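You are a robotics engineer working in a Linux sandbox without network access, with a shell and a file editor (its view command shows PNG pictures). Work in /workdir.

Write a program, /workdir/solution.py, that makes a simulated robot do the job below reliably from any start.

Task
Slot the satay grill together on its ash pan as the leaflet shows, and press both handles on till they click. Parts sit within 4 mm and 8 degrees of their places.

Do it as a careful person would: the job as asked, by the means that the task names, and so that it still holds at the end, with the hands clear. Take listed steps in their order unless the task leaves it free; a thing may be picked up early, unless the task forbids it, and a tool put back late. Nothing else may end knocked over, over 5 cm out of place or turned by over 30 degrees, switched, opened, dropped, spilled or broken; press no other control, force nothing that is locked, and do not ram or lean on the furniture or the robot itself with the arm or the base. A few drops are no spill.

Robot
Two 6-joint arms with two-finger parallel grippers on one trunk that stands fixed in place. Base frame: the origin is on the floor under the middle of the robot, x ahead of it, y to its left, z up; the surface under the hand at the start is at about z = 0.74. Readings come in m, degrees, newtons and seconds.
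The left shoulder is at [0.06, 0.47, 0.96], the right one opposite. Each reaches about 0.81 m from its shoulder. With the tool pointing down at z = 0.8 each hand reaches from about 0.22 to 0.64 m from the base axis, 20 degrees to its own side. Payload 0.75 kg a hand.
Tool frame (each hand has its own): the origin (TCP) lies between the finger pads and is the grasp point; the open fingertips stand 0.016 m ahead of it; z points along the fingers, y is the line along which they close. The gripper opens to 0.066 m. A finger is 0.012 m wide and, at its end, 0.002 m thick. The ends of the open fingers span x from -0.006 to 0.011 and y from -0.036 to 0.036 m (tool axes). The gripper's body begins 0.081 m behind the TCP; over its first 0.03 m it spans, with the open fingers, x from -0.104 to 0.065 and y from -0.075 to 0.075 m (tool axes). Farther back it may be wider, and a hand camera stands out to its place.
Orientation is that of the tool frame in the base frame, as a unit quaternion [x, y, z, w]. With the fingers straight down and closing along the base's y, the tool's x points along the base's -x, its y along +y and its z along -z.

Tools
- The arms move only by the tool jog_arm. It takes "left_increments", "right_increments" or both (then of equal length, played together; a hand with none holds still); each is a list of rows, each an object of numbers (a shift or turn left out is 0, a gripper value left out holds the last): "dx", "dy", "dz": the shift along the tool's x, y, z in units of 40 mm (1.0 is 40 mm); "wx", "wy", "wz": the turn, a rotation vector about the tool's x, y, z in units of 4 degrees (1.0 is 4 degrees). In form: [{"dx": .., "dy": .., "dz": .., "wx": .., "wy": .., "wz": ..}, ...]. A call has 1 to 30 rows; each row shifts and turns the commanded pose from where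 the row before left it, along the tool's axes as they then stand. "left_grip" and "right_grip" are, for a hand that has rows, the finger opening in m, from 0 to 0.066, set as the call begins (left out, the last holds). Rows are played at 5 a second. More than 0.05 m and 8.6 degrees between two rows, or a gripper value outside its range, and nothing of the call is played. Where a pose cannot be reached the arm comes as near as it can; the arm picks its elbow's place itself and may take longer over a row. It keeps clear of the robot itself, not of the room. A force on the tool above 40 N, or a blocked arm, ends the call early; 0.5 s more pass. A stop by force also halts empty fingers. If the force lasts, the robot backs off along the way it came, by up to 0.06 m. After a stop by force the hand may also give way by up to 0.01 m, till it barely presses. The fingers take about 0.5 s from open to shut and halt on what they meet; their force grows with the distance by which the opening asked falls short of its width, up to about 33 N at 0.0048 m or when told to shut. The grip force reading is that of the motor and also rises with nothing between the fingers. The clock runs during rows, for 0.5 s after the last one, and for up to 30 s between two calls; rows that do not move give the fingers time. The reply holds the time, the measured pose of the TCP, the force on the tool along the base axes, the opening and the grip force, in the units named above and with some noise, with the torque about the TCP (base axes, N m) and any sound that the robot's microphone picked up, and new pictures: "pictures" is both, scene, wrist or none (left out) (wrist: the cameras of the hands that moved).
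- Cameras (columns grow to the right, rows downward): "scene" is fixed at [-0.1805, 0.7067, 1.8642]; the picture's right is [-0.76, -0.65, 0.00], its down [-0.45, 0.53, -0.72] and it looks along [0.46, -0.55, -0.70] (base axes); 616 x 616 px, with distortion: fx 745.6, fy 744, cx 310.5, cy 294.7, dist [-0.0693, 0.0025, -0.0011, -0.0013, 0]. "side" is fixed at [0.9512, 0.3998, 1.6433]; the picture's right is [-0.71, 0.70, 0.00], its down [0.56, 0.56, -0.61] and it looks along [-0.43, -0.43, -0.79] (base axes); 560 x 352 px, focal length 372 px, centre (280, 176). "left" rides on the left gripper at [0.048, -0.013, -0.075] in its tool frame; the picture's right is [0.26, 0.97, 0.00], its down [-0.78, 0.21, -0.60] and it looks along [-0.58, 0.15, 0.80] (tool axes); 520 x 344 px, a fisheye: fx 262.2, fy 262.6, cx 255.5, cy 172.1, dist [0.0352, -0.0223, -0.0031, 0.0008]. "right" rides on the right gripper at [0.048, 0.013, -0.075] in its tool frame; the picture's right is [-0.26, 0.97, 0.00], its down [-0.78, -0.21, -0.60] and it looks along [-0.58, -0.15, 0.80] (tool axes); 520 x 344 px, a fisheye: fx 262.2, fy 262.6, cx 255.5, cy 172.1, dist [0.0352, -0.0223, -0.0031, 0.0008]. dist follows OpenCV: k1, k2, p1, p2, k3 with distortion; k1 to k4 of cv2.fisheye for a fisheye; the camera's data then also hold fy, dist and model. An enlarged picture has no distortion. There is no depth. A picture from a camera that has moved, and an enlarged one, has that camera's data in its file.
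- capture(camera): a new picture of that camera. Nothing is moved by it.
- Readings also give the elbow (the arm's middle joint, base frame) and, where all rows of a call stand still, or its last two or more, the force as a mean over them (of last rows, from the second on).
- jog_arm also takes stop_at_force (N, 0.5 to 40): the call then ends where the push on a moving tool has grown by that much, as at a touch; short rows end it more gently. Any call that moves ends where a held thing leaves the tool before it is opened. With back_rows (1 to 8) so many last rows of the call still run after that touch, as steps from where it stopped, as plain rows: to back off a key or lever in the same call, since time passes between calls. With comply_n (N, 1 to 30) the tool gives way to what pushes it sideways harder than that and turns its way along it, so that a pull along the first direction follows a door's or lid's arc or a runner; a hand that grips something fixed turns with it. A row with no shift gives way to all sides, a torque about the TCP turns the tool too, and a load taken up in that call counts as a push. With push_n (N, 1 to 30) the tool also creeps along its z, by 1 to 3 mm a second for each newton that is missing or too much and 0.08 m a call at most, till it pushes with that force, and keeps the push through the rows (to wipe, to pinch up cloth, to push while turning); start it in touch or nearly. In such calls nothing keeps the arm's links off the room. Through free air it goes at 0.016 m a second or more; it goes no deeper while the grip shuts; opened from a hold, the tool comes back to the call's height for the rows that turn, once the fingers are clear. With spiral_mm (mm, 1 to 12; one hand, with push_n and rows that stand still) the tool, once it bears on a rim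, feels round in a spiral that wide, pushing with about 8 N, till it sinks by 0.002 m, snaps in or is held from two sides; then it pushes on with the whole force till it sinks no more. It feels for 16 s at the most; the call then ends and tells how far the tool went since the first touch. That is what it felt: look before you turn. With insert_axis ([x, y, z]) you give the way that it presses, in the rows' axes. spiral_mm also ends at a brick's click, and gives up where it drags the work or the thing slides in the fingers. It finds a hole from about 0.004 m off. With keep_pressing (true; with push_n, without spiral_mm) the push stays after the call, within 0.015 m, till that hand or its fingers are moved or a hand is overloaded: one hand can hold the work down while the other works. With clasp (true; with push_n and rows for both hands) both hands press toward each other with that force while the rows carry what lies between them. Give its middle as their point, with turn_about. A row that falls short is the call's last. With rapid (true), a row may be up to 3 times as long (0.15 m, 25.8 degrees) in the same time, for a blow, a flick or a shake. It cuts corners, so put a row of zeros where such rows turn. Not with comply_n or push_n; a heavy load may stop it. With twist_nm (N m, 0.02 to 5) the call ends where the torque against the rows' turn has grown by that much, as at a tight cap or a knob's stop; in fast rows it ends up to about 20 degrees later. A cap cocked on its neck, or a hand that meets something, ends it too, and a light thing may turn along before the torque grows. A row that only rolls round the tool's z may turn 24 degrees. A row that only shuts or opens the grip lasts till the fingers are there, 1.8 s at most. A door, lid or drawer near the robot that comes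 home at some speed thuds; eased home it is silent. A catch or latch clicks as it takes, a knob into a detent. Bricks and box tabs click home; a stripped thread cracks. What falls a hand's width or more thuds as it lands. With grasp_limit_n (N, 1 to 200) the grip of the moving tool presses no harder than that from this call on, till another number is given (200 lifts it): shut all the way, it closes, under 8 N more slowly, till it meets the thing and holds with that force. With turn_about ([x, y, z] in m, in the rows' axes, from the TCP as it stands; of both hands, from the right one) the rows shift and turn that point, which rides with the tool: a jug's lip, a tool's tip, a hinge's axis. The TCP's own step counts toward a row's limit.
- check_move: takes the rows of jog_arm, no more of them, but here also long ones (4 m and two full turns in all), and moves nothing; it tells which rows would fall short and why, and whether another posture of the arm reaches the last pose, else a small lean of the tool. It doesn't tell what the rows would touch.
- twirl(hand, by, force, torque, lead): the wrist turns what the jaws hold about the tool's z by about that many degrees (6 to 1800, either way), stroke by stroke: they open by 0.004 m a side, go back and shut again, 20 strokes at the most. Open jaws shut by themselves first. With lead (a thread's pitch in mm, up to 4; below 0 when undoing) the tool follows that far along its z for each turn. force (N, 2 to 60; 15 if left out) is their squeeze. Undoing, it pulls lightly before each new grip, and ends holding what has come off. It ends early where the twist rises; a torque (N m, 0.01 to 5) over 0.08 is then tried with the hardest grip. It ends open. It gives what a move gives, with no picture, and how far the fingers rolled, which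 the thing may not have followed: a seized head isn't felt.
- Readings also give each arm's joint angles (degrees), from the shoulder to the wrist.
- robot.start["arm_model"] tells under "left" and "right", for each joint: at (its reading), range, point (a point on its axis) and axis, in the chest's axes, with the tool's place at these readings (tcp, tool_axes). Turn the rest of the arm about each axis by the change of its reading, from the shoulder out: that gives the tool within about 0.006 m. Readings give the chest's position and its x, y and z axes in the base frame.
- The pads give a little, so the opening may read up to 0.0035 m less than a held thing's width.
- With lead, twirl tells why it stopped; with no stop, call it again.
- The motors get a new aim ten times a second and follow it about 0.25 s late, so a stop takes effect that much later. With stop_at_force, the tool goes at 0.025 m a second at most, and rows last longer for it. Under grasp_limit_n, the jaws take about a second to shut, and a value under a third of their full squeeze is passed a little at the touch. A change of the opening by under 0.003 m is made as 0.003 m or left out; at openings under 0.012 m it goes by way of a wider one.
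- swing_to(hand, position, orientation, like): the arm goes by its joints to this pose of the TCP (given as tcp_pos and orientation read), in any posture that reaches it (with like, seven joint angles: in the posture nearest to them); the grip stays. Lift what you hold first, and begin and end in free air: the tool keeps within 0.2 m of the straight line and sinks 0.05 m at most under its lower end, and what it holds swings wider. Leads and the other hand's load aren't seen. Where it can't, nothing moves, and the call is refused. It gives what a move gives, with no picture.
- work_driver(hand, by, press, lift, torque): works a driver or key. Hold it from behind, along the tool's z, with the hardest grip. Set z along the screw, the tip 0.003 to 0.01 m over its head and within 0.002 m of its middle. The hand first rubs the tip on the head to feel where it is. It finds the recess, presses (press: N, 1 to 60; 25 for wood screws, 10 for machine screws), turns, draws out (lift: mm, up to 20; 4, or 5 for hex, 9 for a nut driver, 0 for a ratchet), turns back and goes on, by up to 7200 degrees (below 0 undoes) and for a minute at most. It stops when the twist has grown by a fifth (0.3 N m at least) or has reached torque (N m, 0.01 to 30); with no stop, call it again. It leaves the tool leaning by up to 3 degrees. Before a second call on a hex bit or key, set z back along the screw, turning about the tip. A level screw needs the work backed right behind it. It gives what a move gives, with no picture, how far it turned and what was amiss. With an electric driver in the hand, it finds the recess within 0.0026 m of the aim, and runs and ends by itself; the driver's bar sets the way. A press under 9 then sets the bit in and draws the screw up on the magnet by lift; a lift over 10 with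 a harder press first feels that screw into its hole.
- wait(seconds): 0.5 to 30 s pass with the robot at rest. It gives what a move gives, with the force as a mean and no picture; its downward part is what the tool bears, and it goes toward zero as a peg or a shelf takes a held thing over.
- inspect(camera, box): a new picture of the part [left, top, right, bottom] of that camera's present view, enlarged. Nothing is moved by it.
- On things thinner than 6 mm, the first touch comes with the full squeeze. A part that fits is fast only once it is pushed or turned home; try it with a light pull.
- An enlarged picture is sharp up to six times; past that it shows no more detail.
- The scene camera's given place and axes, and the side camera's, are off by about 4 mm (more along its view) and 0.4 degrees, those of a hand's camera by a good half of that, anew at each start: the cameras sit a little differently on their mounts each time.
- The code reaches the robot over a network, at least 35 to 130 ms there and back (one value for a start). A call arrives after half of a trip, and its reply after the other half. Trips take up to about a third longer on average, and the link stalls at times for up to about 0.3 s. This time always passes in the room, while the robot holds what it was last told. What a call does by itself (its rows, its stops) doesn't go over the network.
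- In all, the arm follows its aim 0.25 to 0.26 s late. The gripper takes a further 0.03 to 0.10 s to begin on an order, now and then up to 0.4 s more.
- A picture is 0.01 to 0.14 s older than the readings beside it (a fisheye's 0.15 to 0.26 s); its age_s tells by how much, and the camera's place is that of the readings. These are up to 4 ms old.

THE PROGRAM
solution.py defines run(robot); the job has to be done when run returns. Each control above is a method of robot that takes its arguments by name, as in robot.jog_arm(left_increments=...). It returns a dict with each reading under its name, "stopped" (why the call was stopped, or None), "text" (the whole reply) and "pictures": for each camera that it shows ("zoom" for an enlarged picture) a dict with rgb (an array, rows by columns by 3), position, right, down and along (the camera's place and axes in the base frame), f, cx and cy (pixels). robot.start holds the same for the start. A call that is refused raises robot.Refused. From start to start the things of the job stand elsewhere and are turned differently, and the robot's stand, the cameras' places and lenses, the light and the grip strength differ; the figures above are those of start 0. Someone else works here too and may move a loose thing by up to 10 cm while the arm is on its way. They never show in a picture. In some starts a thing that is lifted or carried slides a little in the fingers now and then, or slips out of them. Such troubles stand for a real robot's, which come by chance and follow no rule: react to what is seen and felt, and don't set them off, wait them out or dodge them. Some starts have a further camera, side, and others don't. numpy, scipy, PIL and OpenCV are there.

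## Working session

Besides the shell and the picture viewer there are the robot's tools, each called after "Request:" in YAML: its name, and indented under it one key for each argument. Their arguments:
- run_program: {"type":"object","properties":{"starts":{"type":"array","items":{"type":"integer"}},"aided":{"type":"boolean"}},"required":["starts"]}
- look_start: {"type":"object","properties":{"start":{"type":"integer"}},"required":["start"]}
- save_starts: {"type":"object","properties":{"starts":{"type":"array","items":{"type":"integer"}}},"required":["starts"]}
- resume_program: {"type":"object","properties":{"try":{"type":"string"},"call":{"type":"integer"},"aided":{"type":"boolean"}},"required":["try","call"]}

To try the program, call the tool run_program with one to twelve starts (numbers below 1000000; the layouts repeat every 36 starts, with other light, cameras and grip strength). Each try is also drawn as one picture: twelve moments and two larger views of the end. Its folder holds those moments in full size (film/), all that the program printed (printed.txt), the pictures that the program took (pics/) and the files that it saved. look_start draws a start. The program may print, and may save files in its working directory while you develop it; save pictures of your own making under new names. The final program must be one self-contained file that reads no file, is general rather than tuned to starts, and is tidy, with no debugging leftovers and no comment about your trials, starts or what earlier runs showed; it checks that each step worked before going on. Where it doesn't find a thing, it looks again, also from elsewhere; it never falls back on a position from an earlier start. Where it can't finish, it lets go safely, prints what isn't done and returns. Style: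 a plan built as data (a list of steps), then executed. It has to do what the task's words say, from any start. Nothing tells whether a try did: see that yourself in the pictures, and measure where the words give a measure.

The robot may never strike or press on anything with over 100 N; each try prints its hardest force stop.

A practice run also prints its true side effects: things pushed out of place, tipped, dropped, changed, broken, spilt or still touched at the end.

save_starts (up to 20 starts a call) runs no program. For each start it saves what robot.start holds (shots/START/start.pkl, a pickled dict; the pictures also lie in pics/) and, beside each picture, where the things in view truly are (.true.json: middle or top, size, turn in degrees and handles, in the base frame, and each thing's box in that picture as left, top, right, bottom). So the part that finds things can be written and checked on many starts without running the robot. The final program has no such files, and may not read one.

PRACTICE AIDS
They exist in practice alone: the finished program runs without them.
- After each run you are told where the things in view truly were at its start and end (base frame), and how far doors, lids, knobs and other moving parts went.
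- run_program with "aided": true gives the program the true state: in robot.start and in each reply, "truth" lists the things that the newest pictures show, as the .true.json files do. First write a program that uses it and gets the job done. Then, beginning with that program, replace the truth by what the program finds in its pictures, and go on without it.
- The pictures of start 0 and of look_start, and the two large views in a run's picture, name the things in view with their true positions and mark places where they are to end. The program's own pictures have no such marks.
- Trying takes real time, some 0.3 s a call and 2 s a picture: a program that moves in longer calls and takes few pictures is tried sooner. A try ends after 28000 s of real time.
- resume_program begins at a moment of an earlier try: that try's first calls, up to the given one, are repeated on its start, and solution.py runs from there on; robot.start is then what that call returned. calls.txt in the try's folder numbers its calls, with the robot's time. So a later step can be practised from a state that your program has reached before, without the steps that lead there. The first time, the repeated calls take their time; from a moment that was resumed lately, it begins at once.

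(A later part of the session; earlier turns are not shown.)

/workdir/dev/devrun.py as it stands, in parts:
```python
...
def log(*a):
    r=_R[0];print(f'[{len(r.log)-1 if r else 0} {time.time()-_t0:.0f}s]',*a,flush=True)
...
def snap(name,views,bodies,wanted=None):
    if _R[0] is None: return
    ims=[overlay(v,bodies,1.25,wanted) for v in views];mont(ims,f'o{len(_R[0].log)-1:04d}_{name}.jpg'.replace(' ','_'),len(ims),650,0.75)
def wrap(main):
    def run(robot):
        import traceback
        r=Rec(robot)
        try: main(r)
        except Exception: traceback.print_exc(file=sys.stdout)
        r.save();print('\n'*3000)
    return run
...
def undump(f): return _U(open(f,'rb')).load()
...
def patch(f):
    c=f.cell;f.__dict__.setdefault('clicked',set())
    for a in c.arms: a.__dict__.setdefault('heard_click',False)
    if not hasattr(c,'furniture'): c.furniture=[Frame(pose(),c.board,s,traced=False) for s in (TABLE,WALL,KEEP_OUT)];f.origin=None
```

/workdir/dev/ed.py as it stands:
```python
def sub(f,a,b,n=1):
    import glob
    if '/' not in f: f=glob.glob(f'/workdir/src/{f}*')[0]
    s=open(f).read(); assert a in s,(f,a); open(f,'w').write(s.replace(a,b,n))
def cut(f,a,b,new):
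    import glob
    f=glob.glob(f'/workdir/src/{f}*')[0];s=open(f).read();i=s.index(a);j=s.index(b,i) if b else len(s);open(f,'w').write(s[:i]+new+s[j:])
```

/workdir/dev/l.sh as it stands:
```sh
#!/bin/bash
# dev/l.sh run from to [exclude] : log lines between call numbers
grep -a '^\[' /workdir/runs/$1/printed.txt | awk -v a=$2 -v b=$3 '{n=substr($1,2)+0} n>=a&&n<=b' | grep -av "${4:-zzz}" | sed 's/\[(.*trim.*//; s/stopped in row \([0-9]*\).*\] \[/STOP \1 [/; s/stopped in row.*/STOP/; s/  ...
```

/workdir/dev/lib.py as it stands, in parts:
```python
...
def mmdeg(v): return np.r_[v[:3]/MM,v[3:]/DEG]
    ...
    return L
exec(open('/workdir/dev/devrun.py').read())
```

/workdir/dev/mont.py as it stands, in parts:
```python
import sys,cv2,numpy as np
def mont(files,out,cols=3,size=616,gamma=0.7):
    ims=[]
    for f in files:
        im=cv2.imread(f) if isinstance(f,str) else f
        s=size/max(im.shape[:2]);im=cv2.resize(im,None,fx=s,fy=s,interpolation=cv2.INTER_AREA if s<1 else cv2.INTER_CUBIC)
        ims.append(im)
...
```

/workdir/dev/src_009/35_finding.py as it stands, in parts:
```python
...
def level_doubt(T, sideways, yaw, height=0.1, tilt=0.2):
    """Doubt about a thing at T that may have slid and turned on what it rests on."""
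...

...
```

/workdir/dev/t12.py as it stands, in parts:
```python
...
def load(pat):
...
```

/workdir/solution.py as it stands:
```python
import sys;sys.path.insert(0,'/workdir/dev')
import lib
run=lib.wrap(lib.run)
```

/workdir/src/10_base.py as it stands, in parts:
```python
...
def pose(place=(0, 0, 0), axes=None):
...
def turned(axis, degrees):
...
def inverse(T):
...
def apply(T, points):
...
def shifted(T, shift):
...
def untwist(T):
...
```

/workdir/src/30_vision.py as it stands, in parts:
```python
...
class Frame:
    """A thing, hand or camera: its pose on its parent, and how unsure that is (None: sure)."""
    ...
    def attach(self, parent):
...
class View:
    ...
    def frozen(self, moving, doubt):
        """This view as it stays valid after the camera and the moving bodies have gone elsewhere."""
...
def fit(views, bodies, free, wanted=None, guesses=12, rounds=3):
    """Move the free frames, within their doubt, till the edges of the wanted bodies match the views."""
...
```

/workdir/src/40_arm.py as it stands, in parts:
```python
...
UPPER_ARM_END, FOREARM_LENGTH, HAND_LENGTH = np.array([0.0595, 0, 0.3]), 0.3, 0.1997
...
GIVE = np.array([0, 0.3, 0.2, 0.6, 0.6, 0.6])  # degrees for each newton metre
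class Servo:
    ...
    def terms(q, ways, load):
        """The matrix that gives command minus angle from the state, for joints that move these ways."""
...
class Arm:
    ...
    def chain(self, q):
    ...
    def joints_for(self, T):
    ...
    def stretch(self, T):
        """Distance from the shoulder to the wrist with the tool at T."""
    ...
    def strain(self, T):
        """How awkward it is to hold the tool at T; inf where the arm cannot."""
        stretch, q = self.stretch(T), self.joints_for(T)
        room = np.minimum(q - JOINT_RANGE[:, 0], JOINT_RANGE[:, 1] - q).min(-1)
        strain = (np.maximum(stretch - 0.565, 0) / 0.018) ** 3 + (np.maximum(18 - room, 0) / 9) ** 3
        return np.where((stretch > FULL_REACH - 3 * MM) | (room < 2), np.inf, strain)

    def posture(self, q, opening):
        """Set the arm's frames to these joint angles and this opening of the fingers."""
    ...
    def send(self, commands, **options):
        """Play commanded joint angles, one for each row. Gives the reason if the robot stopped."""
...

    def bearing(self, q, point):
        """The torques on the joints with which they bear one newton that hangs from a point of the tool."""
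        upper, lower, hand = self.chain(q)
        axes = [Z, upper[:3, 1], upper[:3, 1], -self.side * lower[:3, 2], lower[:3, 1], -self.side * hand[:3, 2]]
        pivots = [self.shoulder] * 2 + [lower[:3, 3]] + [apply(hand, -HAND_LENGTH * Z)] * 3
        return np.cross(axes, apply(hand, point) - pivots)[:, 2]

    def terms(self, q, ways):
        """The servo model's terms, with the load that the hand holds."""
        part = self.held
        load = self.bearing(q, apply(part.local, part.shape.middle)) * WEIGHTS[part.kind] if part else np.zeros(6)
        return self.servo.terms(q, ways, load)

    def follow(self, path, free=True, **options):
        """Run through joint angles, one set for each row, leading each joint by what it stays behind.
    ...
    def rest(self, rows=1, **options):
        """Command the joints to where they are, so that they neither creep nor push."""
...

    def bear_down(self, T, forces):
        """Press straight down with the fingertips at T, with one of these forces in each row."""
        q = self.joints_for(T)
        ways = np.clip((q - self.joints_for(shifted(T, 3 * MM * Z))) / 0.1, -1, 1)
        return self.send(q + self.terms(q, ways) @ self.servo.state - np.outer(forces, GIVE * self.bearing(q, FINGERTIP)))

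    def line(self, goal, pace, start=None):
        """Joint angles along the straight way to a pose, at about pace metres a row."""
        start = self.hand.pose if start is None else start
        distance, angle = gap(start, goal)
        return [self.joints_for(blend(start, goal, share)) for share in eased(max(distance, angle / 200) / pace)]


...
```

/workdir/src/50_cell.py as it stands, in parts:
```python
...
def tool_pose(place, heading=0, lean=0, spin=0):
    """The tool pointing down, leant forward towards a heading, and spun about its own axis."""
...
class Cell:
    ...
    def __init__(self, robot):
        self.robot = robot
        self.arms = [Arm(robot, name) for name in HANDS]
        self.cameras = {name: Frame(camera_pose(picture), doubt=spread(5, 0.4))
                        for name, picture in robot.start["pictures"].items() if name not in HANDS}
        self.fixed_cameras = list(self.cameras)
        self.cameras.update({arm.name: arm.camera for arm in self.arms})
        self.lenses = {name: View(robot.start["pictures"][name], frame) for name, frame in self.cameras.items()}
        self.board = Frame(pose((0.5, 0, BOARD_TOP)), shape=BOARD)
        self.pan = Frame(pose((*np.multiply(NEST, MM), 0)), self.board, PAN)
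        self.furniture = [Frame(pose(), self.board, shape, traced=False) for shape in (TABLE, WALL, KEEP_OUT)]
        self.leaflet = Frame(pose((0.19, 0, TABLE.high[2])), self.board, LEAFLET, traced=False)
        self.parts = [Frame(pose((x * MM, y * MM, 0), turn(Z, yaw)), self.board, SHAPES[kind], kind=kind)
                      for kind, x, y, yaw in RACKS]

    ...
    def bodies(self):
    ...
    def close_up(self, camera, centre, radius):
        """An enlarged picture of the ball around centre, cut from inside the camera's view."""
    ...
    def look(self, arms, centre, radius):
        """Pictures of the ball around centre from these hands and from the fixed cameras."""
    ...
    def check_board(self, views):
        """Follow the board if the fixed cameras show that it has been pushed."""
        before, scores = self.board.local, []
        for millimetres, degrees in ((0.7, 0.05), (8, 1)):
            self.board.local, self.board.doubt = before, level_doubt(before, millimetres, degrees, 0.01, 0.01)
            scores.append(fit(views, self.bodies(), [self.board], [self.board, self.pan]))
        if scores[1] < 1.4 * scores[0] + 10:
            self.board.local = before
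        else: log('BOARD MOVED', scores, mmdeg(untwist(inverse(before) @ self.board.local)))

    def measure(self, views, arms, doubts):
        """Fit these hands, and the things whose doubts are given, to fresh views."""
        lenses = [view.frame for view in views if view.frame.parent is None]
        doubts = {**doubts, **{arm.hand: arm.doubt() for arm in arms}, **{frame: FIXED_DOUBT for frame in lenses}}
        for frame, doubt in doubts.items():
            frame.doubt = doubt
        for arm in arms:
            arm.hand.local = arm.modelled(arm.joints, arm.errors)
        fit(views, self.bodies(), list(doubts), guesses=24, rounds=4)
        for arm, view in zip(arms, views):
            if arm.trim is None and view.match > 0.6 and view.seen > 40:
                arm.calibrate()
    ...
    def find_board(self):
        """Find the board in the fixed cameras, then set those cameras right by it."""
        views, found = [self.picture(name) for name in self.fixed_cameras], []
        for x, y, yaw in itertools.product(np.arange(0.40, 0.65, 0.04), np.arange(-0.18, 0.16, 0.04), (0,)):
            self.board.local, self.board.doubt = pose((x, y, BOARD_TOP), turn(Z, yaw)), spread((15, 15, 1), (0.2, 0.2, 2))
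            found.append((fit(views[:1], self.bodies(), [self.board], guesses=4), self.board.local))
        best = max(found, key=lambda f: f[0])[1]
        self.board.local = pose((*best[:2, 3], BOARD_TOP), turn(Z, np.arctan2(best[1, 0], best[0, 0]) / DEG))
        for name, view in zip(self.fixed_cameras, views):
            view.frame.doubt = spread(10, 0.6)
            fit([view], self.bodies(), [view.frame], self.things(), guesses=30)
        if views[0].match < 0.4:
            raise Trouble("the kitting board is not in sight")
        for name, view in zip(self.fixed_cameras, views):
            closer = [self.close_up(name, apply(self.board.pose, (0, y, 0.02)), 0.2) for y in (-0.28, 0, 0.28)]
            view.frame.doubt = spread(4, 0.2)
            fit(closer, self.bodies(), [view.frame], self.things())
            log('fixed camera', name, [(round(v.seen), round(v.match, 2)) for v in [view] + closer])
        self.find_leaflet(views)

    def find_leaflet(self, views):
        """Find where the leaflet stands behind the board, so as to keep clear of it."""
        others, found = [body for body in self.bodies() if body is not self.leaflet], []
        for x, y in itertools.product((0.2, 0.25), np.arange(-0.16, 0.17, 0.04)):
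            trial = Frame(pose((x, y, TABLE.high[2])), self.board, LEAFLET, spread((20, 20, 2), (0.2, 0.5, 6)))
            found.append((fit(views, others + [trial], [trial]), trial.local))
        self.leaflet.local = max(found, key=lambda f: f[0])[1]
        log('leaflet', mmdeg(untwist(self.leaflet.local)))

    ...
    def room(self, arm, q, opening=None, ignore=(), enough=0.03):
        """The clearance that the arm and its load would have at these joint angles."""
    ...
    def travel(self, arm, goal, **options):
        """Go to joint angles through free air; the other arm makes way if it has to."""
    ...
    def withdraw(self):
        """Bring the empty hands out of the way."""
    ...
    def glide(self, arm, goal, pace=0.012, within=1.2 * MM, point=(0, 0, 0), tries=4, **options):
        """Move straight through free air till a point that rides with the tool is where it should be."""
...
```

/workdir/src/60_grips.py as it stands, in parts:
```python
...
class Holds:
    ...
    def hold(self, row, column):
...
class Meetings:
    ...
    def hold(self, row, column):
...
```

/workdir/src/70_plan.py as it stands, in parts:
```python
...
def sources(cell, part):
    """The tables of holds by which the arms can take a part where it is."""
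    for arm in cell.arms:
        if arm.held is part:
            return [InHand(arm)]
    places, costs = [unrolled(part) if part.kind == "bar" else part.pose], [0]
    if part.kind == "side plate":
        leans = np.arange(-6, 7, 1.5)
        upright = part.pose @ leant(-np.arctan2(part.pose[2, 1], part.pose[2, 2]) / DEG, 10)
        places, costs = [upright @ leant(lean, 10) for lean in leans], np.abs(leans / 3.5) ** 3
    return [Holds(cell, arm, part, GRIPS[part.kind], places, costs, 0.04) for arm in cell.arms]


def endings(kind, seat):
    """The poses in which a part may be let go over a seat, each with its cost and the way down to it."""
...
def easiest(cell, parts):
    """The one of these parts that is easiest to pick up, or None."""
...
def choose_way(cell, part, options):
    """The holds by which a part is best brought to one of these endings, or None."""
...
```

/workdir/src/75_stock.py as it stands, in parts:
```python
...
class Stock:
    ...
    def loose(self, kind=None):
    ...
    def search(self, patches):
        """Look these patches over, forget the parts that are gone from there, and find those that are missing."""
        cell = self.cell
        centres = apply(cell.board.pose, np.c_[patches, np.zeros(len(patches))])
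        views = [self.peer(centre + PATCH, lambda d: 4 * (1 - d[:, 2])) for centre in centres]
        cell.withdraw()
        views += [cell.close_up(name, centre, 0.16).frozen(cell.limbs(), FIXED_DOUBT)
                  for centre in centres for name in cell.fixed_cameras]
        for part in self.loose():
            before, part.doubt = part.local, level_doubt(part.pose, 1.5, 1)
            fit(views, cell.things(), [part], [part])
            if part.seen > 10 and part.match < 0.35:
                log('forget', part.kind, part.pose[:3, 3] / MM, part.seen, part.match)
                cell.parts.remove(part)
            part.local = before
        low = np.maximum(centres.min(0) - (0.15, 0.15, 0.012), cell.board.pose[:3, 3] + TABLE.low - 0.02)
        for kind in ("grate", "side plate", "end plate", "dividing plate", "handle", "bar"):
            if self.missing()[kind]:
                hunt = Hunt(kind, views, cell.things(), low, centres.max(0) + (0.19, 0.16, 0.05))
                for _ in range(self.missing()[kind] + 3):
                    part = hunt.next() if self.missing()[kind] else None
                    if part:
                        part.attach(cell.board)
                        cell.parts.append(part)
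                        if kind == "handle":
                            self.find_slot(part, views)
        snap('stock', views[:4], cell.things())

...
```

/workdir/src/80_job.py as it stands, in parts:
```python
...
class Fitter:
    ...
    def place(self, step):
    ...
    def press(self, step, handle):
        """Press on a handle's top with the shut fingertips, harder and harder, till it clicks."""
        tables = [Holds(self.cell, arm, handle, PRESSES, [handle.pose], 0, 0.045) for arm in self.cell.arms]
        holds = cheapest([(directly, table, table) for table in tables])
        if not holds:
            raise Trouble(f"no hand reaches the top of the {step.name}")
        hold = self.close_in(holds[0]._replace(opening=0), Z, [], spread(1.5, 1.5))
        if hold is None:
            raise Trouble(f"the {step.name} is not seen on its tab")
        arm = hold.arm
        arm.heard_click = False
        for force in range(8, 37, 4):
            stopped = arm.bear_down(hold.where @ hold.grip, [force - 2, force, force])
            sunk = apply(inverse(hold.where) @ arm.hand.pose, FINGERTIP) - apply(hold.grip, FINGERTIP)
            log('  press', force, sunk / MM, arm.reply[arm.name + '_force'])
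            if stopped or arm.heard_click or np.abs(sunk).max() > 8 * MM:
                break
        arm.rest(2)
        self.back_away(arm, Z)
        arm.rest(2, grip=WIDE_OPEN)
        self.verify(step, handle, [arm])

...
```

```bash
cd /workdir; cat > dev/e7.py <<'E'
import sys;sys.path.insert(0,'/workdir/dev')
import lib
from lib import *
def board(c):
    v=[c.close_up(n,apply(c.board.pose,(0,y,0.02)),0.2).frozen([],FIXED_DOUBT) for y in (-.28,.28) for n in c.fixed_cameras]
    c.board.doubt=level_doubt(c.board.local,10,1.2,.01,.01);s=fit(v,c.bodies(),[c.board],[c.board,c.pan],guesses=60)
    log('board',round(s),mmdeg(untwist(c.board.local)))
def pull(c,arm,p,heading,lean,spin,sink):
    T=tool_pose(apply(c.board.pose,np.array(p)*MM),heading,lean,spin)@pose(-FINGERTIP)
    log('stretch',arm.stretch(T),arm.strain(T),c.room(arm,arm.joints_for(T),0))
    c.travel(arm,arm.joints_for(shifted(T,.04*Z)),grip=0)
    v=c.look([arm],T[:3,3],.12);c.measure(v,[arm],{});snap('hook',v,c.bodies())
    c.glide(arm,shifted(T,.02*Z),within=3*MM);c.glide(arm,T,.005,2*MM,tries=2,free=False)
    for k in range(1,16):
        s=arm.follow(arm.line(shifted(T,-k*4*MM*X-min(k/4,1)*sink*MM*Z),.003,shifted(T,-(k-1)*4*MM*X-min((k-1)/4,1)*sink*MM*Z)),free=False)
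        d=(apply(arm.hand.pose,FINGERTIP)-apply(T,FINGERTIP))/MM
        log('pull',4*k,d,arm.reply[arm.name+'_force'])
        if s or d[0]<-42: break
    arm.rest(2);v=c.look([arm],T[:3,3],.12);snap('hook',v,c.bodies())
    arm.follow(arm.line(shifted(arm.hand.pose,.05*Z+.004*X),.01),free=False)
    board(c)
def main(r):
    f=undump('/workdir/runs/017_start4/state_208.pkl');r.log+=[r.log[0]]*208;patch(f);c=f.cell
    c.withdraw();board(c)
    pull(c,c.arms[0],(-24,345,4),0,0,90,0)
    c.withdraw()
    pull(c,c.arms[1],(174,-400,-5),3,32,0,8)
    c.withdraw()
run=wrap(main)
E
cp dev/e7.py solution.py; python3 - <<'E'
import sys;sys.path.insert(0,'/workdir/dev')
from lib import *
f=undump('/workdir/runs/017_start4/state_208.pkl');c=f.cell
print(c.board.pose[:3,3],c.leaflet.local[:3,3])
for p in f.stock.loose(): print(p.kind,mmdeg(untwist(p.local)))
for arm,p,h,l,s in [(0,(-24,345,4),0,0,90),(0,(-24,345,4),0,0,-90)]+[(1,(174,y,-5),3,32,s) for y in (-400,-370,-420) for s in (0,180)]:
    arm=c.arms[arm];T=tool_pose(apply(c.board.pose,np.array(p)*MM),h,l,s)@pose(-FINGERTIP)
    print(p,s,arm.stretch(T),arm.strain(T),arm.joints_for(T),c.room(arm,arm.joints_for(T),0))
E
```

```text
[ 0.57 -0.02  0.75] [ 0.21  0.13 -0.  ]
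side plate [ 52. 290.   0.   0.   0.  90.]
side plate [112. 290.   0.   0.   0.  90.]
grate [ 119.14 -232.18   -0.01   -0.08    0.14    7.51]
grate [  88.32 -345.16    0.01   -0.1    -0.06  -89.87]
handle [ -42.53 -411.9     0.01    0.03    0.06   63.54]
handle [-116.81 -440.83   -2.81   11.06   10.82  -90.77]
bar [ -65.81 -243.9    -0.01   -0.06   -0.07    0.19]
bar [-101.78 -321.97   -0.01   -0.11    0.     14.01]
bar [ -65.78 -281.79   -0.01    0.09   -0.08 -179.74]
bar [-123.95 -159.01   -0.02    0.04    0.07  -63.7 ]
bar [  67.13 -440.61   -3.76    3.54   23.3  -160.98]
(-24, 345, 4) 90 0.4931396718257496 0.0 [ 18.47  42.4   82.32  -1.04  52.68 -70.82] 0.0033326923076909456
(-24, 345, 4) -90 0.4911682032064051 0.0 [ 17.69  42.08  82.96  -0.75  52.31 108.23] 0.0033326923076908276
(174, -400, -5) 0 0.5594458545143401 0.6355020196370766 [ 4.04 59.74 55.79 -1.31 31.75  3.23] 0.0012591889032767256
(174, -400, -5) 180 0.5539088148892325 inf [   4.04   58.83   58.45   -1.34   29.98 -176.73] -0.0028378049101136244
(174, -370, -5) 0 0.56244459735976 0.8324476685667136 [ 7.09 60.47 54.29 -4.26 32.65  8.27] 0.0012591889032766146
(174, -370, -5) 180 0.5569155478876027 inf [   7.12   59.52   57.02   -4.47   30.86 -171.45] -0.002744105588841768
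(174, -420, -5) 0 0.5583339712836264 0.572486337319543 [ 1.99 59.47 56.34  0.75 31.46 -0.25] 0.0012591889032769477
(174, -420, -5) 180 0.5528004525752105 inf [  1.97  58.58  58.96   0.85  29.71 179.63] -5.7497198243224024e-05
```

```bash
cd /workdir; sed -i 's/(174,-400,-5),3,32,0,8/(176,-414,-4),3,32,0,8/' dev/e7.py; cp dev/e7.py solution.py
```

```text
(no output)
```

Request:
resume_program:
  try: "017_start4"
  call: 208

```text
start 4: the program ran to its end; ended at 389 s after 70 calls; force stops 0; side effects: none; picture: runs/018_start4/film.png
truly, at the start (base frame, m): end plate middle [0.49, 0.18, 0.802], turned -90.0 degrees; end plate middle [0.49, 0.32, 0.802], turned -90.0 degrees; dividing plate middle [0.49, 0.25, 0.781], turned -90.0 degrees; side plate middle [0.672, 0.265, 0.784], turned -90.0 degrees; side plate middle [0.612, 0.265, 0.784], turned -90.0 degrees; charcoal grate middle [0.679, -0.257, 0.773], turned -172.0 degrees; charcoal grate middle [0.648, -0.37, 0.773], turned -90.0 degrees; grill bar middle [0.627, -0.466, 0.751], turned -72.0 degrees; grill bar middle [0.436, -0.184, 0.754], turned 26.0 degrees; grill bar middle [0.494, -0.269, 0.754], turned -90.0 degrees; grill bar middle [0.494, -0.307, 0.754], turned -90.0 degrees; grill bar middle [0.458, -0.347, 0.754], turned 104.0 degrees; wooden handle middle [0.517, -0.437, 0.762], turned -26.0 degrees; wooden handle middle [0.443, -0.468, 0.759], turned 179.0 degrees; grill kitting board middle [0.56, -0.025, 0.753], turned -90.0 degrees; ash pan middle [0.575, -0.025, 0.76], turned -90.0 degrees
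truly, at the end (base frame, m): end plate middle [0.55, 0.074, 0.808], turned -88.0 degrees; end plate middle [0.559, -0.126, 0.808], turned -88.0 degrees; dividing plate middle [0.554, -0.026, 0.787], turned 92.0 degrees; side plate middle [0.635, 0.268, 0.784], turned -87.0 degrees; side plate middle [0.575, 0.265, 0.784], turned -87.0 degrees; charcoal grate middle [0.668, -0.253, 0.773], turned -170.0 degrees; charcoal grate middle [0.612, -0.365, 0.773], turned -87.0 degrees; grill bar middle [0.626, -0.466, 0.75], turned -72.0 degrees; grill bar middle [0.422, -0.191, 0.754], turned 29.0 degrees; grill bar middle [0.484, -0.273, 0.754], turned -87.0 degrees; grill bar middle [0.486, -0.311, 0.754], turned -87.0 degrees; grill bar middle [0.451, -0.353, 0.754], turned 106.0 degrees; wooden handle middle [0.514, -0.44, 0.762], turned -24.0 degrees; wooden handle middle [0.442, -0.475, 0.759], turned -177.0 degrees
```

```bash
cd /workdir; dev/l.sh 018_start4 0 999 'zzz' 170; ls runs/018_start4 runs/018_start4/film
```

```text
[209] travel left 13 err [-0.28 0.09 -0.02 0.3 -0.11 -0.15]
[210] travel right 20 err [-0.1 -0.02 -0.14 0.32 0.15 -0.11]
[214] board 448 [565.22 -23.56 750. 0.01 0. 0.05]
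[214] stretch 0.4932136546758855 0.0 0.003331101630487639
[216] travel left 34 err [ 0.14 0.23 -0.09 -0.11 -0.04 0.04]
[221] glide left 1 miss 0.49 mm 0.29 deg 
[222] glide left 1 miss 0.90 mm 0.32 deg 
[223] pull 4 [-4. 0.81 -1.82] [14.0, -4.4, -5.7]
[224] pull 8 [-4.77 0.82 0.07] [19.6, -4.5, -7.9]
[225] pull 12 [-5.09 0.88 1.54] [25.9, -4.3, -9.1]
[226] pull 16 [-5.96 0.91 2.95] [30.5, -6.7, -10.8]
[227] pull 20 [-6.89 1.19 4.59] [33.3, -6.7, -11.6]
[228] pull 24 [-11.35 0.91 4.91] [33.1, -5.7, -10.8]
[229] pull 28 [-16.02 0.45 5.43] [29.3, -5.1, -8.2]
[230] pull 32 [-16.42 0.37 5.53] [33.2, -6.5, -10.7]
[231] pull 36 [-22.31 0.28 5.77] [31.0, -6.1, -9.6]
[232] pull 40 [-27.24 -0.46 5.96] [30.5, -6.4, -9.2]
[233] pull 44 [-29.25 -0.25 6.29] [32.2, -7.1, -10.0]
[234] pull 48 [-33.84 -0.8 6.69] [32.7, -7.6, -9.6]
[235] pull 52 [-39.51 -1.23 6.72] [26.6, -5.6, -8.0]
[236] pull 56 [-40.83 -1.22 7.06] [33.0, -8.0, -9.9]
[237] pull 60 [-45.16 -1.47 7.4 ] [31.5, -6.9, -9.1]
[241] BOARD MOVED [21.372177931169105, 68.53993942449017] [-3.12 -0.54 0. 0. 0. 2.67]
[246] board 418 [544.2 -25.05 750. 0.01 0.01 2.7 ]
[247] travel left 9 err [-0.14 -0.34 0.17 -0.17 0.1 -0.27]
[247] stretch 0.5597130108716843 0.6373688181519672 0.0030739964780404725
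[248] travel right 14 err [-0.05 0.3 -0.98 0.01 1.15 -0.17]
[253] glide right 1 miss 1.19 mm 0.69 deg 
[254] glide right 1 miss 0.75 mm 0.31 deg 
[255] pull 4 [-2.17 -0.06 -1.62] [24.5, 0.7, -5.1]
[256] pull 8 [-3.81 -0.08 0.41] [24.3, 1.4, -4.8]
[257] pull 12 [-5.18 0.04 1.5 ] [28.6, 1.8, -5.9]
[258] pull 16 [-7.04 0.09 3.31] [30.7, 0.6, -5.4]
[259] pull 20 [-9.83 0.03 7.05] [26.1, -0.4, -3.9]
[260] pull 24 [-13.73 0.34 8.23] [18.1, 0.4, -2.3]
[261] pull 28 [-18.83 1.13 8.33] [20.2, 0.2, 0.3]
[262] pull 32 [-22.94 1.33 8.26] [20.1, 1.4, 0.4]
[263] pull 36 [-26.82 1.22 8.36] [19.3, 0.8, -0.7]
[264] pull 40 [-30.48 1.63 8.32] [19.2, 1.1, 0.3]
[265] pull 44 [-34.81 1.89 8.19] [19.6, 1.1, -0.5]
[266] pull 48 [-38.01 1.52 8.09] [18.5, 1.9, 0.4]
[267] pull 52 [-41.9 1.27 8.28] [18.1, 1.4, 0.4]
[268] pull 56 [-46.85 1.28 8.32] [17.6, 2.7, -1.2]
[277] board 482 [544.02 -25.02 750.01 0.02 0.01 2.66]
[278] travel right 13 err [-0.19 0.32 -0.36 0.14 -0.02 -0.38]
runs/018_start4:
calls.txt
film
film.png
log.pkl
o0220_hook.jpg
o0241_hook.jpg
o0252_hook.jpg
o0272_hook.jpg
pics
printed.txt
solution.py

runs/018_start4/film:
00_0s.png
01_18s.png
02_45s.png
03_67s.png
04_102s.png
05_124s.png
06_169s.png
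07_200s.png
08_235s.png
09_279s.png
10_348s.png
11_389s.png
```

View /workdir/runs/018_start4/film.png

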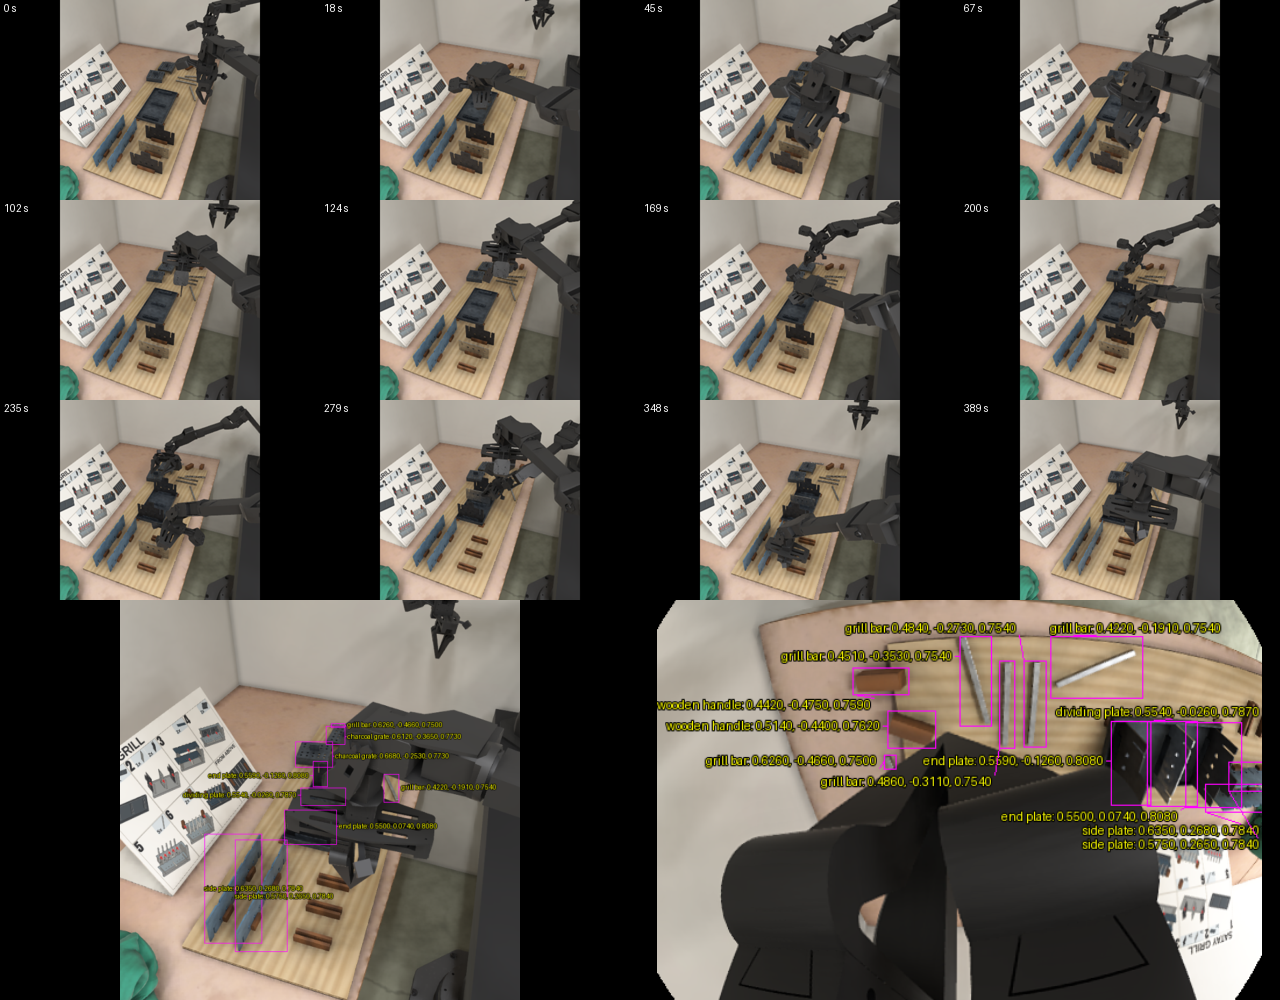

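```bash
cd /workdir
dev/l.sh 017_start3 240 296 'aim' 170; python3 - <<'E'
import sys;sys.path.insert(0,'/workdir/dev')
from t12 import *
for r in load('017_start3'):
    if 246<r['i']<296 and r['h']=='left': print(r['i'],r['n'],round(r['st'],4),r['q'][1:3],r['dq'][[0,1,2,4]].round(1),round(r['Fr']),r['F'][2],(r['stop']or'')[:16])
E
```

```text
[241] see side plate 93 0.93 [ 0.02 -0.03 -0.07 -0.07 -0.02 -0.02] 
[243] glide left 2 miss 1.98 mm 0.39 deg 
[246] glide left 2 miss 6.52 mm 0.45 deg 
[247] grasp left side plate 2.5999999999999996 [ 5.33 -1.54 5.88 -0.14 0.01 0.24]
[248] REPLY ['STOP 8 [-26.7, 1.4, -2.3]
[250] TROUBLE the side plate does not come loose
[250] way hand_to_hand 14.9 l#0 c10.9 lean40 at(27,56) w3/31 s586 n12 | r#207 c0.6 lean40 at(-18,57) w3/25 s534 n1 | r#0 c0.9 lean40 at(-18,57) w3/31 s555 n18
[251] travel left 2 err [ 0.01 -1.36 -0.28 0.32 -0.19 0.35]
[255] see side plate 90 0.94 [-0.86 -0.45 -0.16 -4.36 -0.12 -0.03] 
[256] glide left 1 miss 2.70 mm 0.35 deg 
[258] glide left 1 miss 1.25 mm 0.25 deg 
[259] grasp left side plate 4.0 [-0.13 -2.35 -0.59 0.53 0.25 0.5 ]
[262] TROUBLE the side plate does not come loose
[263] way hand_to_hand 14.8 l#0 c10.8 lean40 at(27,56) w3/31 s586 n12 | r#207 c0.6 lean40 at(-18,57) w3/25 s534 n1 | r#0 c0.9 lean40 at(-18,57) w3/31 s555 n18
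[264] travel left 1 err [ 0.03 -0.23 0.61 0.13 -0.44 0.02]
[268] see side plate 81 0.95 [-0.78 1.05 -0.2 -0.01 0.13 0.45] 
[269] glide left 1 miss 1.14 mm 0.36 deg 
[272] glide left 2 miss 0.86 mm 0.08 deg 
[273] grasp left side plate 3.0 [-0.57 -0.8 0.14 0.15 0.08 -0.04]
[274] REPLY ['STOP 8 [-19.8, -0.1, -1.5]
[276] TROUBLE the side plate does not come loose
[276] way hand_to_hand 10.9 l#1 c6.9 lean40 at(27,56) w3/31 s584 n8 | r#207 c0.6 lean40 at(-18,57) w3/25 s534 n1 | r#0 c0.9 lean40 at(-18,57) w3/31 s555 n15
[277] travel left 2 err [-0.12 -1.39 0.36 0.3 -0.07 -0.09]
[281] BOARD MOVED [44.994455452694396, 250.96362530756065] [-5.5 1.5 -0. -0.01 0. 0.69]
[281] see side plate 88 0.97 [-1.46 -1.03 0.17 -0.08 -0.1 -0.47] 
[281] TROUBLE the side plate has moved
[282] way hand_to_hand 9.7 l#1 c5.7 lean40 at(27,56) w3/31 s580 n12 | r#207 c0.6 lean40 at(-18,57) w3/25 s532 n1 | r#0 c0.9 lean40 at(-18,57) w3/31 s552 n16
[283] travel left 7 err [ 0.06 -0.19 0.35 0.11 -0.12 -0.3 ]
[287] see side plate 82 0.95 [-0.03 -0.01 -0.07 -0.07 -0.03 0.01] 
[288] glide left 1 miss 1.89 mm 0.22 deg 
[291] glide left 2 miss 2.13 mm 0.76 deg 
[292] grasp left side plate 2.5999999999999996 [-0.01 -0.1 0.24 -0.59 -0.64 0.53]
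[293] way hand_to_hand 4.0 r#0 c0.6 lean40 at(-18,57) w3/25 s532 n1 | r#0 c0.9 lean40 at(-18,57) w3/31 s552 n7
[294] travel left 20 err [ 0.07 0.05 0.26 -0.58 -0.18 0.37]
[296] travel right 16 err [-0. 0.13 0.04 0.23 -0.21 -0.06]
247 4 0.588 [64.2 39.1] [ 0.   0.  -0.5  0.7] -8 0.3 
248 8 0.5909 [63.6 36.7] [ 0.1 -0.6 -2.4  4. ] -27 -2.3 stopped in row 8
249 9 0.5879 [64.  39.2] [ 0.   0.4  2.5 -3.9] -3 1.0 
250 3 0.5875 [63.9 39.5] [ 0.  -0.1  0.3 -0.2] -5 -6.7 
251 3 0.5844 [57.8 41.8] [-0.1 -6.1  2.3  1.5] 27 -3.1 
252 1 0.5834 [57.8 42.5] [ 0.   0.   0.7 -0.2] 8 -1.2 
256 6 0.5693 [55.8 51.2] [ 0.  -2.   8.7 -7.1] 25 -3.8 
257 6 0.5711 [59.  50.2] [ 0.2  3.2 -1.  -1.5] -18 4.0 
258 4 0.5724 [60.1 49.5] [ 0.1  1.1 -0.7 -0.4] -23 3.2 
259 4 0.5725 [60.2 49.4] [-0.1  0.1 -0.1 -0.6] 19 -0.5 
260 7 0.5734 [60.  48.9] [ 0.1 -0.2 -0.5  2. ] 21 -24.8 
261 8 0.572 [59.9 49.7] [-0.1 -0.1  0.8 -0.9] 14 -3.2 
262 3 0.572 [59.7 49.7] [ 0.  -0.2  0.   0. ] -19 0.4 
263 9 0.5737 [55.2 48.7] [ 0.  -4.5 -1.   4.1] -3 -6.7 
264 2 0.583 [58.9 42.8] [ 0.   3.7 -5.9  4.3] -26 0.9 
265 1 0.5828 [59.  42.9] [ 0.   0.1  0.1 -0.1] 20 -1.2 
269 3 0.577 [58.  46.7] [ 0.  -1.   3.8 -2.2] 28 -3.9 
270 6 0.5794 [61.3 45.2] [-0.2  3.3 -1.5 -1.3] -14 2.8 
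271 5 0.5794 [62.4 45.2] [ 0.1  1.1  0.  -0.4] -20 3.2 
272 3 0.5796 [62.1 45.1] [ 0.  -0.3 -0.1 -0.3] 22 -6.1 
273 4 0.5796 [62.1 45.1] [-0.1  0.   0.  -0.1] 11 0.9 
274 8 0.5811 [61.9 44.1] [-0.2 -0.2 -1.   2.4] -20 -1.5 stopped in row 8
275 5 0.5799 [62.  44.9] [ 0.3  0.1  0.8 -1.4] 5 -1.5 
276 3 0.5811 [62.  44.1] [ 0.   0.  -0.8  0.5] 25 -4.2 
277 4 0.5824 [57.4 43.2] [-0.2 -4.6 -0.9  3.9] 8 -5.6 
278 1 0.5828 [57.3 42.9] [ 0.  -0.1 -0.3  0.2] -14 -0.7 
283 8 0.5788 [57.3 45.6] [ 0.3  0.   2.8 -1.3] 4 3.4 
284 1 0.5797 [57.2 45. ] [ 0.  -0.1 -0.6  0.4] 2 1.0 
288 4 0.5796 [58.9 45.1] [-0.1  1.7  0.1 -1.1] -4 3.7 
289 6 0.5823 [62.  43.3] [ 0.   3.1 -1.8 -1. ] -24 3.3 
290 5 0.5824 [63.1 43.2] [ 0.   1.1 -0.1 -0.2] -17 4.6 
291 3 0.5824 [63.1 43.2] [ 0.1  0.   0.  -0.1] -1 -5.2 
292 4 0.5833 [63.  42.6] [ 0.1 -0.1 -0.6  0.3] -19 -0.7 
293 7 0.5858 [60.  40.8] [ 0.  -3.  -1.8  3.5] 16 -8.9 
294 21 0.5399 [30.3 65.2] [ 31.7 -29.7  24.4  -6.6] -5 -1.9 
295 1 0.5415 [30.2 64.5] [ 0.  -0.1 -0.7  0.5] -17 -9.3 
```

```bash
cd /workdir
cat > dev/t16.py <<'E'
import sys;sys.path.insert(0,'/workdir/dev')
from lib import *
run,n=sys.argv[1:3]
for pull in (45,65,85):
    f=undump(f'/workdir/runs/{run}/state_{n}.pkl');c=f.cell
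    for a in c.arms: a.joints=RESTING;a.trim=None;a.posture(RESTING,0.066)
    for t in c.furniture+[c.leaflet]: t.local=t.pose;t.parent=None
    c.board.local=c.board.local@pose((0,-.445,0))@turned(Z,pull/790/DEG)@pose((0,.445,0))
    print('PULL',pull,c.board.local[:3,3]/MM);done=list(f.fitted.values())
    for s in PLAN[3:7]:
        seat=f.place(s);P=[p for p in c.parts if p.kind==s.kind and p not in done]
        w=choose_way(c,easiest(c,P) or P[0],endings(s.kind,seat))
        p=w[0].part if w else P[0];p.parent=None;p.local=seat;done.append(p)
E
grep -a 'STEP far side' runs/017_start[36]/printed.txt; python3 dev/t16.py 017_start4 208 | sed 's/ n[0-9]*//g; s/\[0 [0-9]*s\]//' | cut -c1-200
```

```text
runs/017_start3/printed.txt:[187 433s] STEP far side plate t 267.0
runs/017_start6/printed.txt:[202 425s] STEP far side plate t 275.5
PULL 45 [539.86 -24.15 750.  ]
 way hand_to_hand 18.7 l#4 c1.0 lean30 at(27,56) w3/31 s502 | r#209 c0.6 lean50 at(-18,57) w3/25 s532 | r#6 c14.7 lean51 at(-18,57) w3/31 s586
 way directly 3.2 l#4 c1.0 lean30 at(27,56) w3/31 s561 | l#0 c2.2 lean30 at(27,56) w3/31 s571
 way by_the_board 14.0 r#0 c0.4 lean24 at(-7,47) w4/32 s559 | r#6 c0.4 lean24 at(-7,47) w4/32 s513 | r#6 c1.5 lean33 at(-0,51) w28/56 s488 | r#7 c9.1 lean33 at(-0,51) w28/42 s540
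 way by_the_board 16.7 r#0 c0.8 lean9 at(-0,46) w28/56 s558 | r#9 c0.8 lean9 at(-0,46) w28/56 s547 | l#9 c1.7 lean39 at(-0,51) w28/56 s557 | l#9 c10.9 lean39 at(-0,51) w28/49 s572
PULL 65 [528.62 -24.94 750.  ]
 way directly 13.0 l#4 c2.2 lean50 at(18,57) w3/31 s471 | l#4 c10.8 lean50 at(18,57) w3/31 s584
 way directly 2.6 l#4 c1.0 lean30 at(27,56) w3/31 s539 | l#0 c1.6 lean30 at(27,56) w3/31 s561
 way directly 13.9 r#0 c1.2 lean30 at(-8,51) w4/32 s534 | r#10 c12.7 lean30 at(-8,51) w4/32 s570
 way by_the_board 16.3 r#0 c0.8 lean12 at(-0,46) w28/56 s545 | r#13 c0.8 lean12 at(-0,46) w28/56 s561 | l#13 c1.1 lean36 at(-0,46) w28/56 s524 | l#9 c11.1 lean36 at(-0,46) w28/42 s573
PULL 85 [517.41 -26.01 750.  ]
 way directly 9.8 l#4 c1.2 lean40 at(27,56) w3/31 s451 | l#2 c8.6 lean40 at(27,56) w3/31 s587
 way directly 2.3 l#4 c0.5 lean30 at(18,57) w3/31 s520 | l#0 c1.8 lean30 at(18,57) w3/31 s559
 way directly 12.6 r#0 c2.5 lean21 at(2,52) w4/32 s568 | r#0 c10.1 lean21 at(2,52) w4/25 s579
 way by_the_board 14.2 r#0 c0.8 lean9 at(-0,46) w28/56 s554 | r#1 c0.8 lean9 at(-0,46) w28/56 s418 | r#1 c1.8 lean45 at(-12,50) w4/32 s510 | r#0 c8.4 lean45 at(-12,50) w4/25 s586
```

```bash
cd /workdir; cat dev/ed.py; cp -r src dev/src_017; python3 - <<'E'
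import sys;sys.path.insert(0,'/workdir/dev')
from ed import *
# arm
sub('40','''        strain = (np.maximum(stretch - 0.565, 0) / 0.018) ** 3 + (np.maximum(18 - room, 0) / 9) ** 3
''','''        strain = (np.maximum([(stretch - 0.565) / 0.018, (stretch - 0.58) / 0.0045, (18 - room) / 9], 0) ** 3).sum(0)
''')
sub('40','''        """How awkward it is to hold the tool at T; inf where the arm cannot."""''','''        """How awkward it is to hold the tool at T; inf where the arm cannot.

        Near full stretch the joints' friction reads as a large force, which stops the arm.
        """''')
cut('40','    def bearing(','    def terms(self, q, ways)','''    def levers(self, q, point):
        """The torques with which the joints make a point of the tool push with one newton along each axis."""
        upper, lower, hand = self.chain(q)
        axes = [-self.side * Z, upper[:3, 1], upper[:3, 1], -self.side * lower[:3, 2], lower[:3, 1], -self.side * hand[:3, 2]]
        pivots = [self.shoulder] * 2 + [lower[:3, 3]] + [apply(hand, -HAND_LENGTH * Z)] * 3
        return np.cross(axes, apply(hand, point) - pivots)

''')
sub('40','load = self.bearing(q, apply(part.local, part.shape.middle)) * WEIGHTS','load = self.levers(q, apply(part.local, part.shape.middle)) @ Z * WEIGHTS')
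cut('40','    def bear_down(','    def line(self','''    def push(self, T, direction, forces):
        """Push along a direction with the fingertips at T, with one of these forces in each row."""
        q = self.joints_for(T)
        ways = np.clip((q - self.joints_for(shifted(T, -3 * MM * direction))) / 0.1, -1, 1)
        give = GIVE * (self.levers(q, FINGERTIP) @ direction)
        return self.send(q + self.terms(q, ways) @ self.servo.state + np.outer(forces, give))

''')
sub('80','arm.bear_down(hold.where @ hold.grip, [','arm.push(hold.where @ hold.grip, -Z, [')
# cell
sub('50','''        self.furniture = [Frame(pose(), self.board, shape, traced=False) for shape in (TABLE, WALL, KEEP_OUT)]
        self.leaflet = Frame(pose((0.19, 0, TABLE.high[2])), self.board, LEAFLET, traced=False)
''','''        self.table = Frame(pose(), self.board, TABLE, traced=False)
        self.furniture = [self.table] + [Frame(pose(), self.table, shape, traced=False) for shape in (WALL, KEEP_OUT)]
        self.leaflet = Frame(pose((0.19, 0, TABLE.high[2])), self.table, LEAFLET, traced=False)
''')
sub('50','''        if scores[1] < 1.4 * scores[0] + 10:
            self.board.local = before
        else: log('BOARD MOVED', scores, mmdeg(untwist(inverse(before) @ self.board.local)))
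''','''        self.board.local = before
        if scores[1] > 1.4 * scores[0] + 10:
            self.follow_board()

    def board_views(self, camera):
        return [self.close_up(camera, apply(self.board.pose, (0, y, 0.02)), 0.2) for y in (-0.28, 0, 0.28)]

    def follow_board(self):
        """Measure by the fixed cameras where the board has slid to."""
        views = [view.frozen([], FIXED_DOUBT) for name in self.fixed_cameras for view in self.board_views(name)]
        self.board.doubt = level_doubt(self.board.local, 8, 1, 0.01, 0.01)
        fit(views, self.bodies(), [self.board], [self.board, self.pan], guesses=60)
        log('BOARD AT', mmdeg(untwist(inverse(self.table.pose) @ self.board.pose)), round(self.board.match, 2))
''')
sub('50','''            closer = [self.close_up(name, apply(self.board.pose, (0, y, 0.02)), 0.2) for y in (-0.28, 0, 0.28)]
''','''            closer = self.board_views(name)
''')
sub('50','''        self.find_leaflet(views)
''','''        self.table.attach(None)
        self.find_leaflet(views)
''')
sub('50','TABLE.high[2])), self.board, LEAFLET, spread','TABLE.high[2])), self.table, LEAFLET, spread')
sub('75','cell.board.pose[:3, 3] + TABLE.low','cell.table.pose[:3, 3] + TABLE.low')
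sub('70','leans = np.arange(-6, 7, 1.5)','leans = np.arange(-3, 4, 1.5)')
sub('70','np.abs(leans / 3.5) ** 3','np.abs(leans / 2.5) ** 3')
E
grep -n 'def attach' -A8 src/30_vision.py; grep -n 'def level_doubt' -A6 src/*.py; sed -n '/^def cut/,$p' dev/ed.py | head -3; grep -n 'def terms(self\|def line(self' src/40_arm.py
```

```text
def sub(f,a,b,n=1):
    import glob
    if '/' not in f: f=glob.glob(f'/workdir/src/{f}*')[0]
    s=open(f).read(); assert a in s,(f,a); open(f,'w').write(s.replace(a,b,n))
def cut(f,a,b,new):
    import glob
    f=glob.glob(f'/workdir/src/{f}*')[0];s=open(f).read();i=s.index(a);j=s.index(b,i) if b else len(s);open(f,'w').write(s[:i]+new+s[j:])
22:    def attach(self, parent):
23-        self.parent, self.pose = parent, self.pose
24-
25-
26-def tint(rgb):
27-    """Log brightness and two log hues; steps in them don't depend on exposure or colour cast."""
28-    return np.log(np.asarray(rgb, "f") + 6) @ np.array([[1 / 3, 1, -0.5], [1 / 3, 0, 1], [1 / 3, -1, -0.5]], "f")
29-
30-
src/35_finding.py:45:def level_doubt(T, sideways, yaw, height=0.1, tilt=0.2):
src/35_finding.py-46-    """Doubt about a thing at T that may have slid and turned on what it rests on."""
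src/35_finding.py-47-    return carried(spread((sideways, sideways, height), (tilt, tilt, yaw)), pose(axes=T[:3, :3]))
src/35_finding.py-48-
src/35_finding.py-49-
src/35_finding.py-50-def settle(part, things):
src/35_finding.py-51-    """Let a part come to rest on the things under it, if that moves it only a little. Tells whether so."""
def cut(f,a,b,new):
    import glob
    f=glob.glob(f'/workdir/src/{f}*')[0];s=open(f).read();i=s.index(a);j=s.index(b,i) if b else len(s);open(f,'w').write(s[:i]+new+s[j:])
205:    def terms(self, q, ways):
245:    def line(self, goal, pace, start=None):
```

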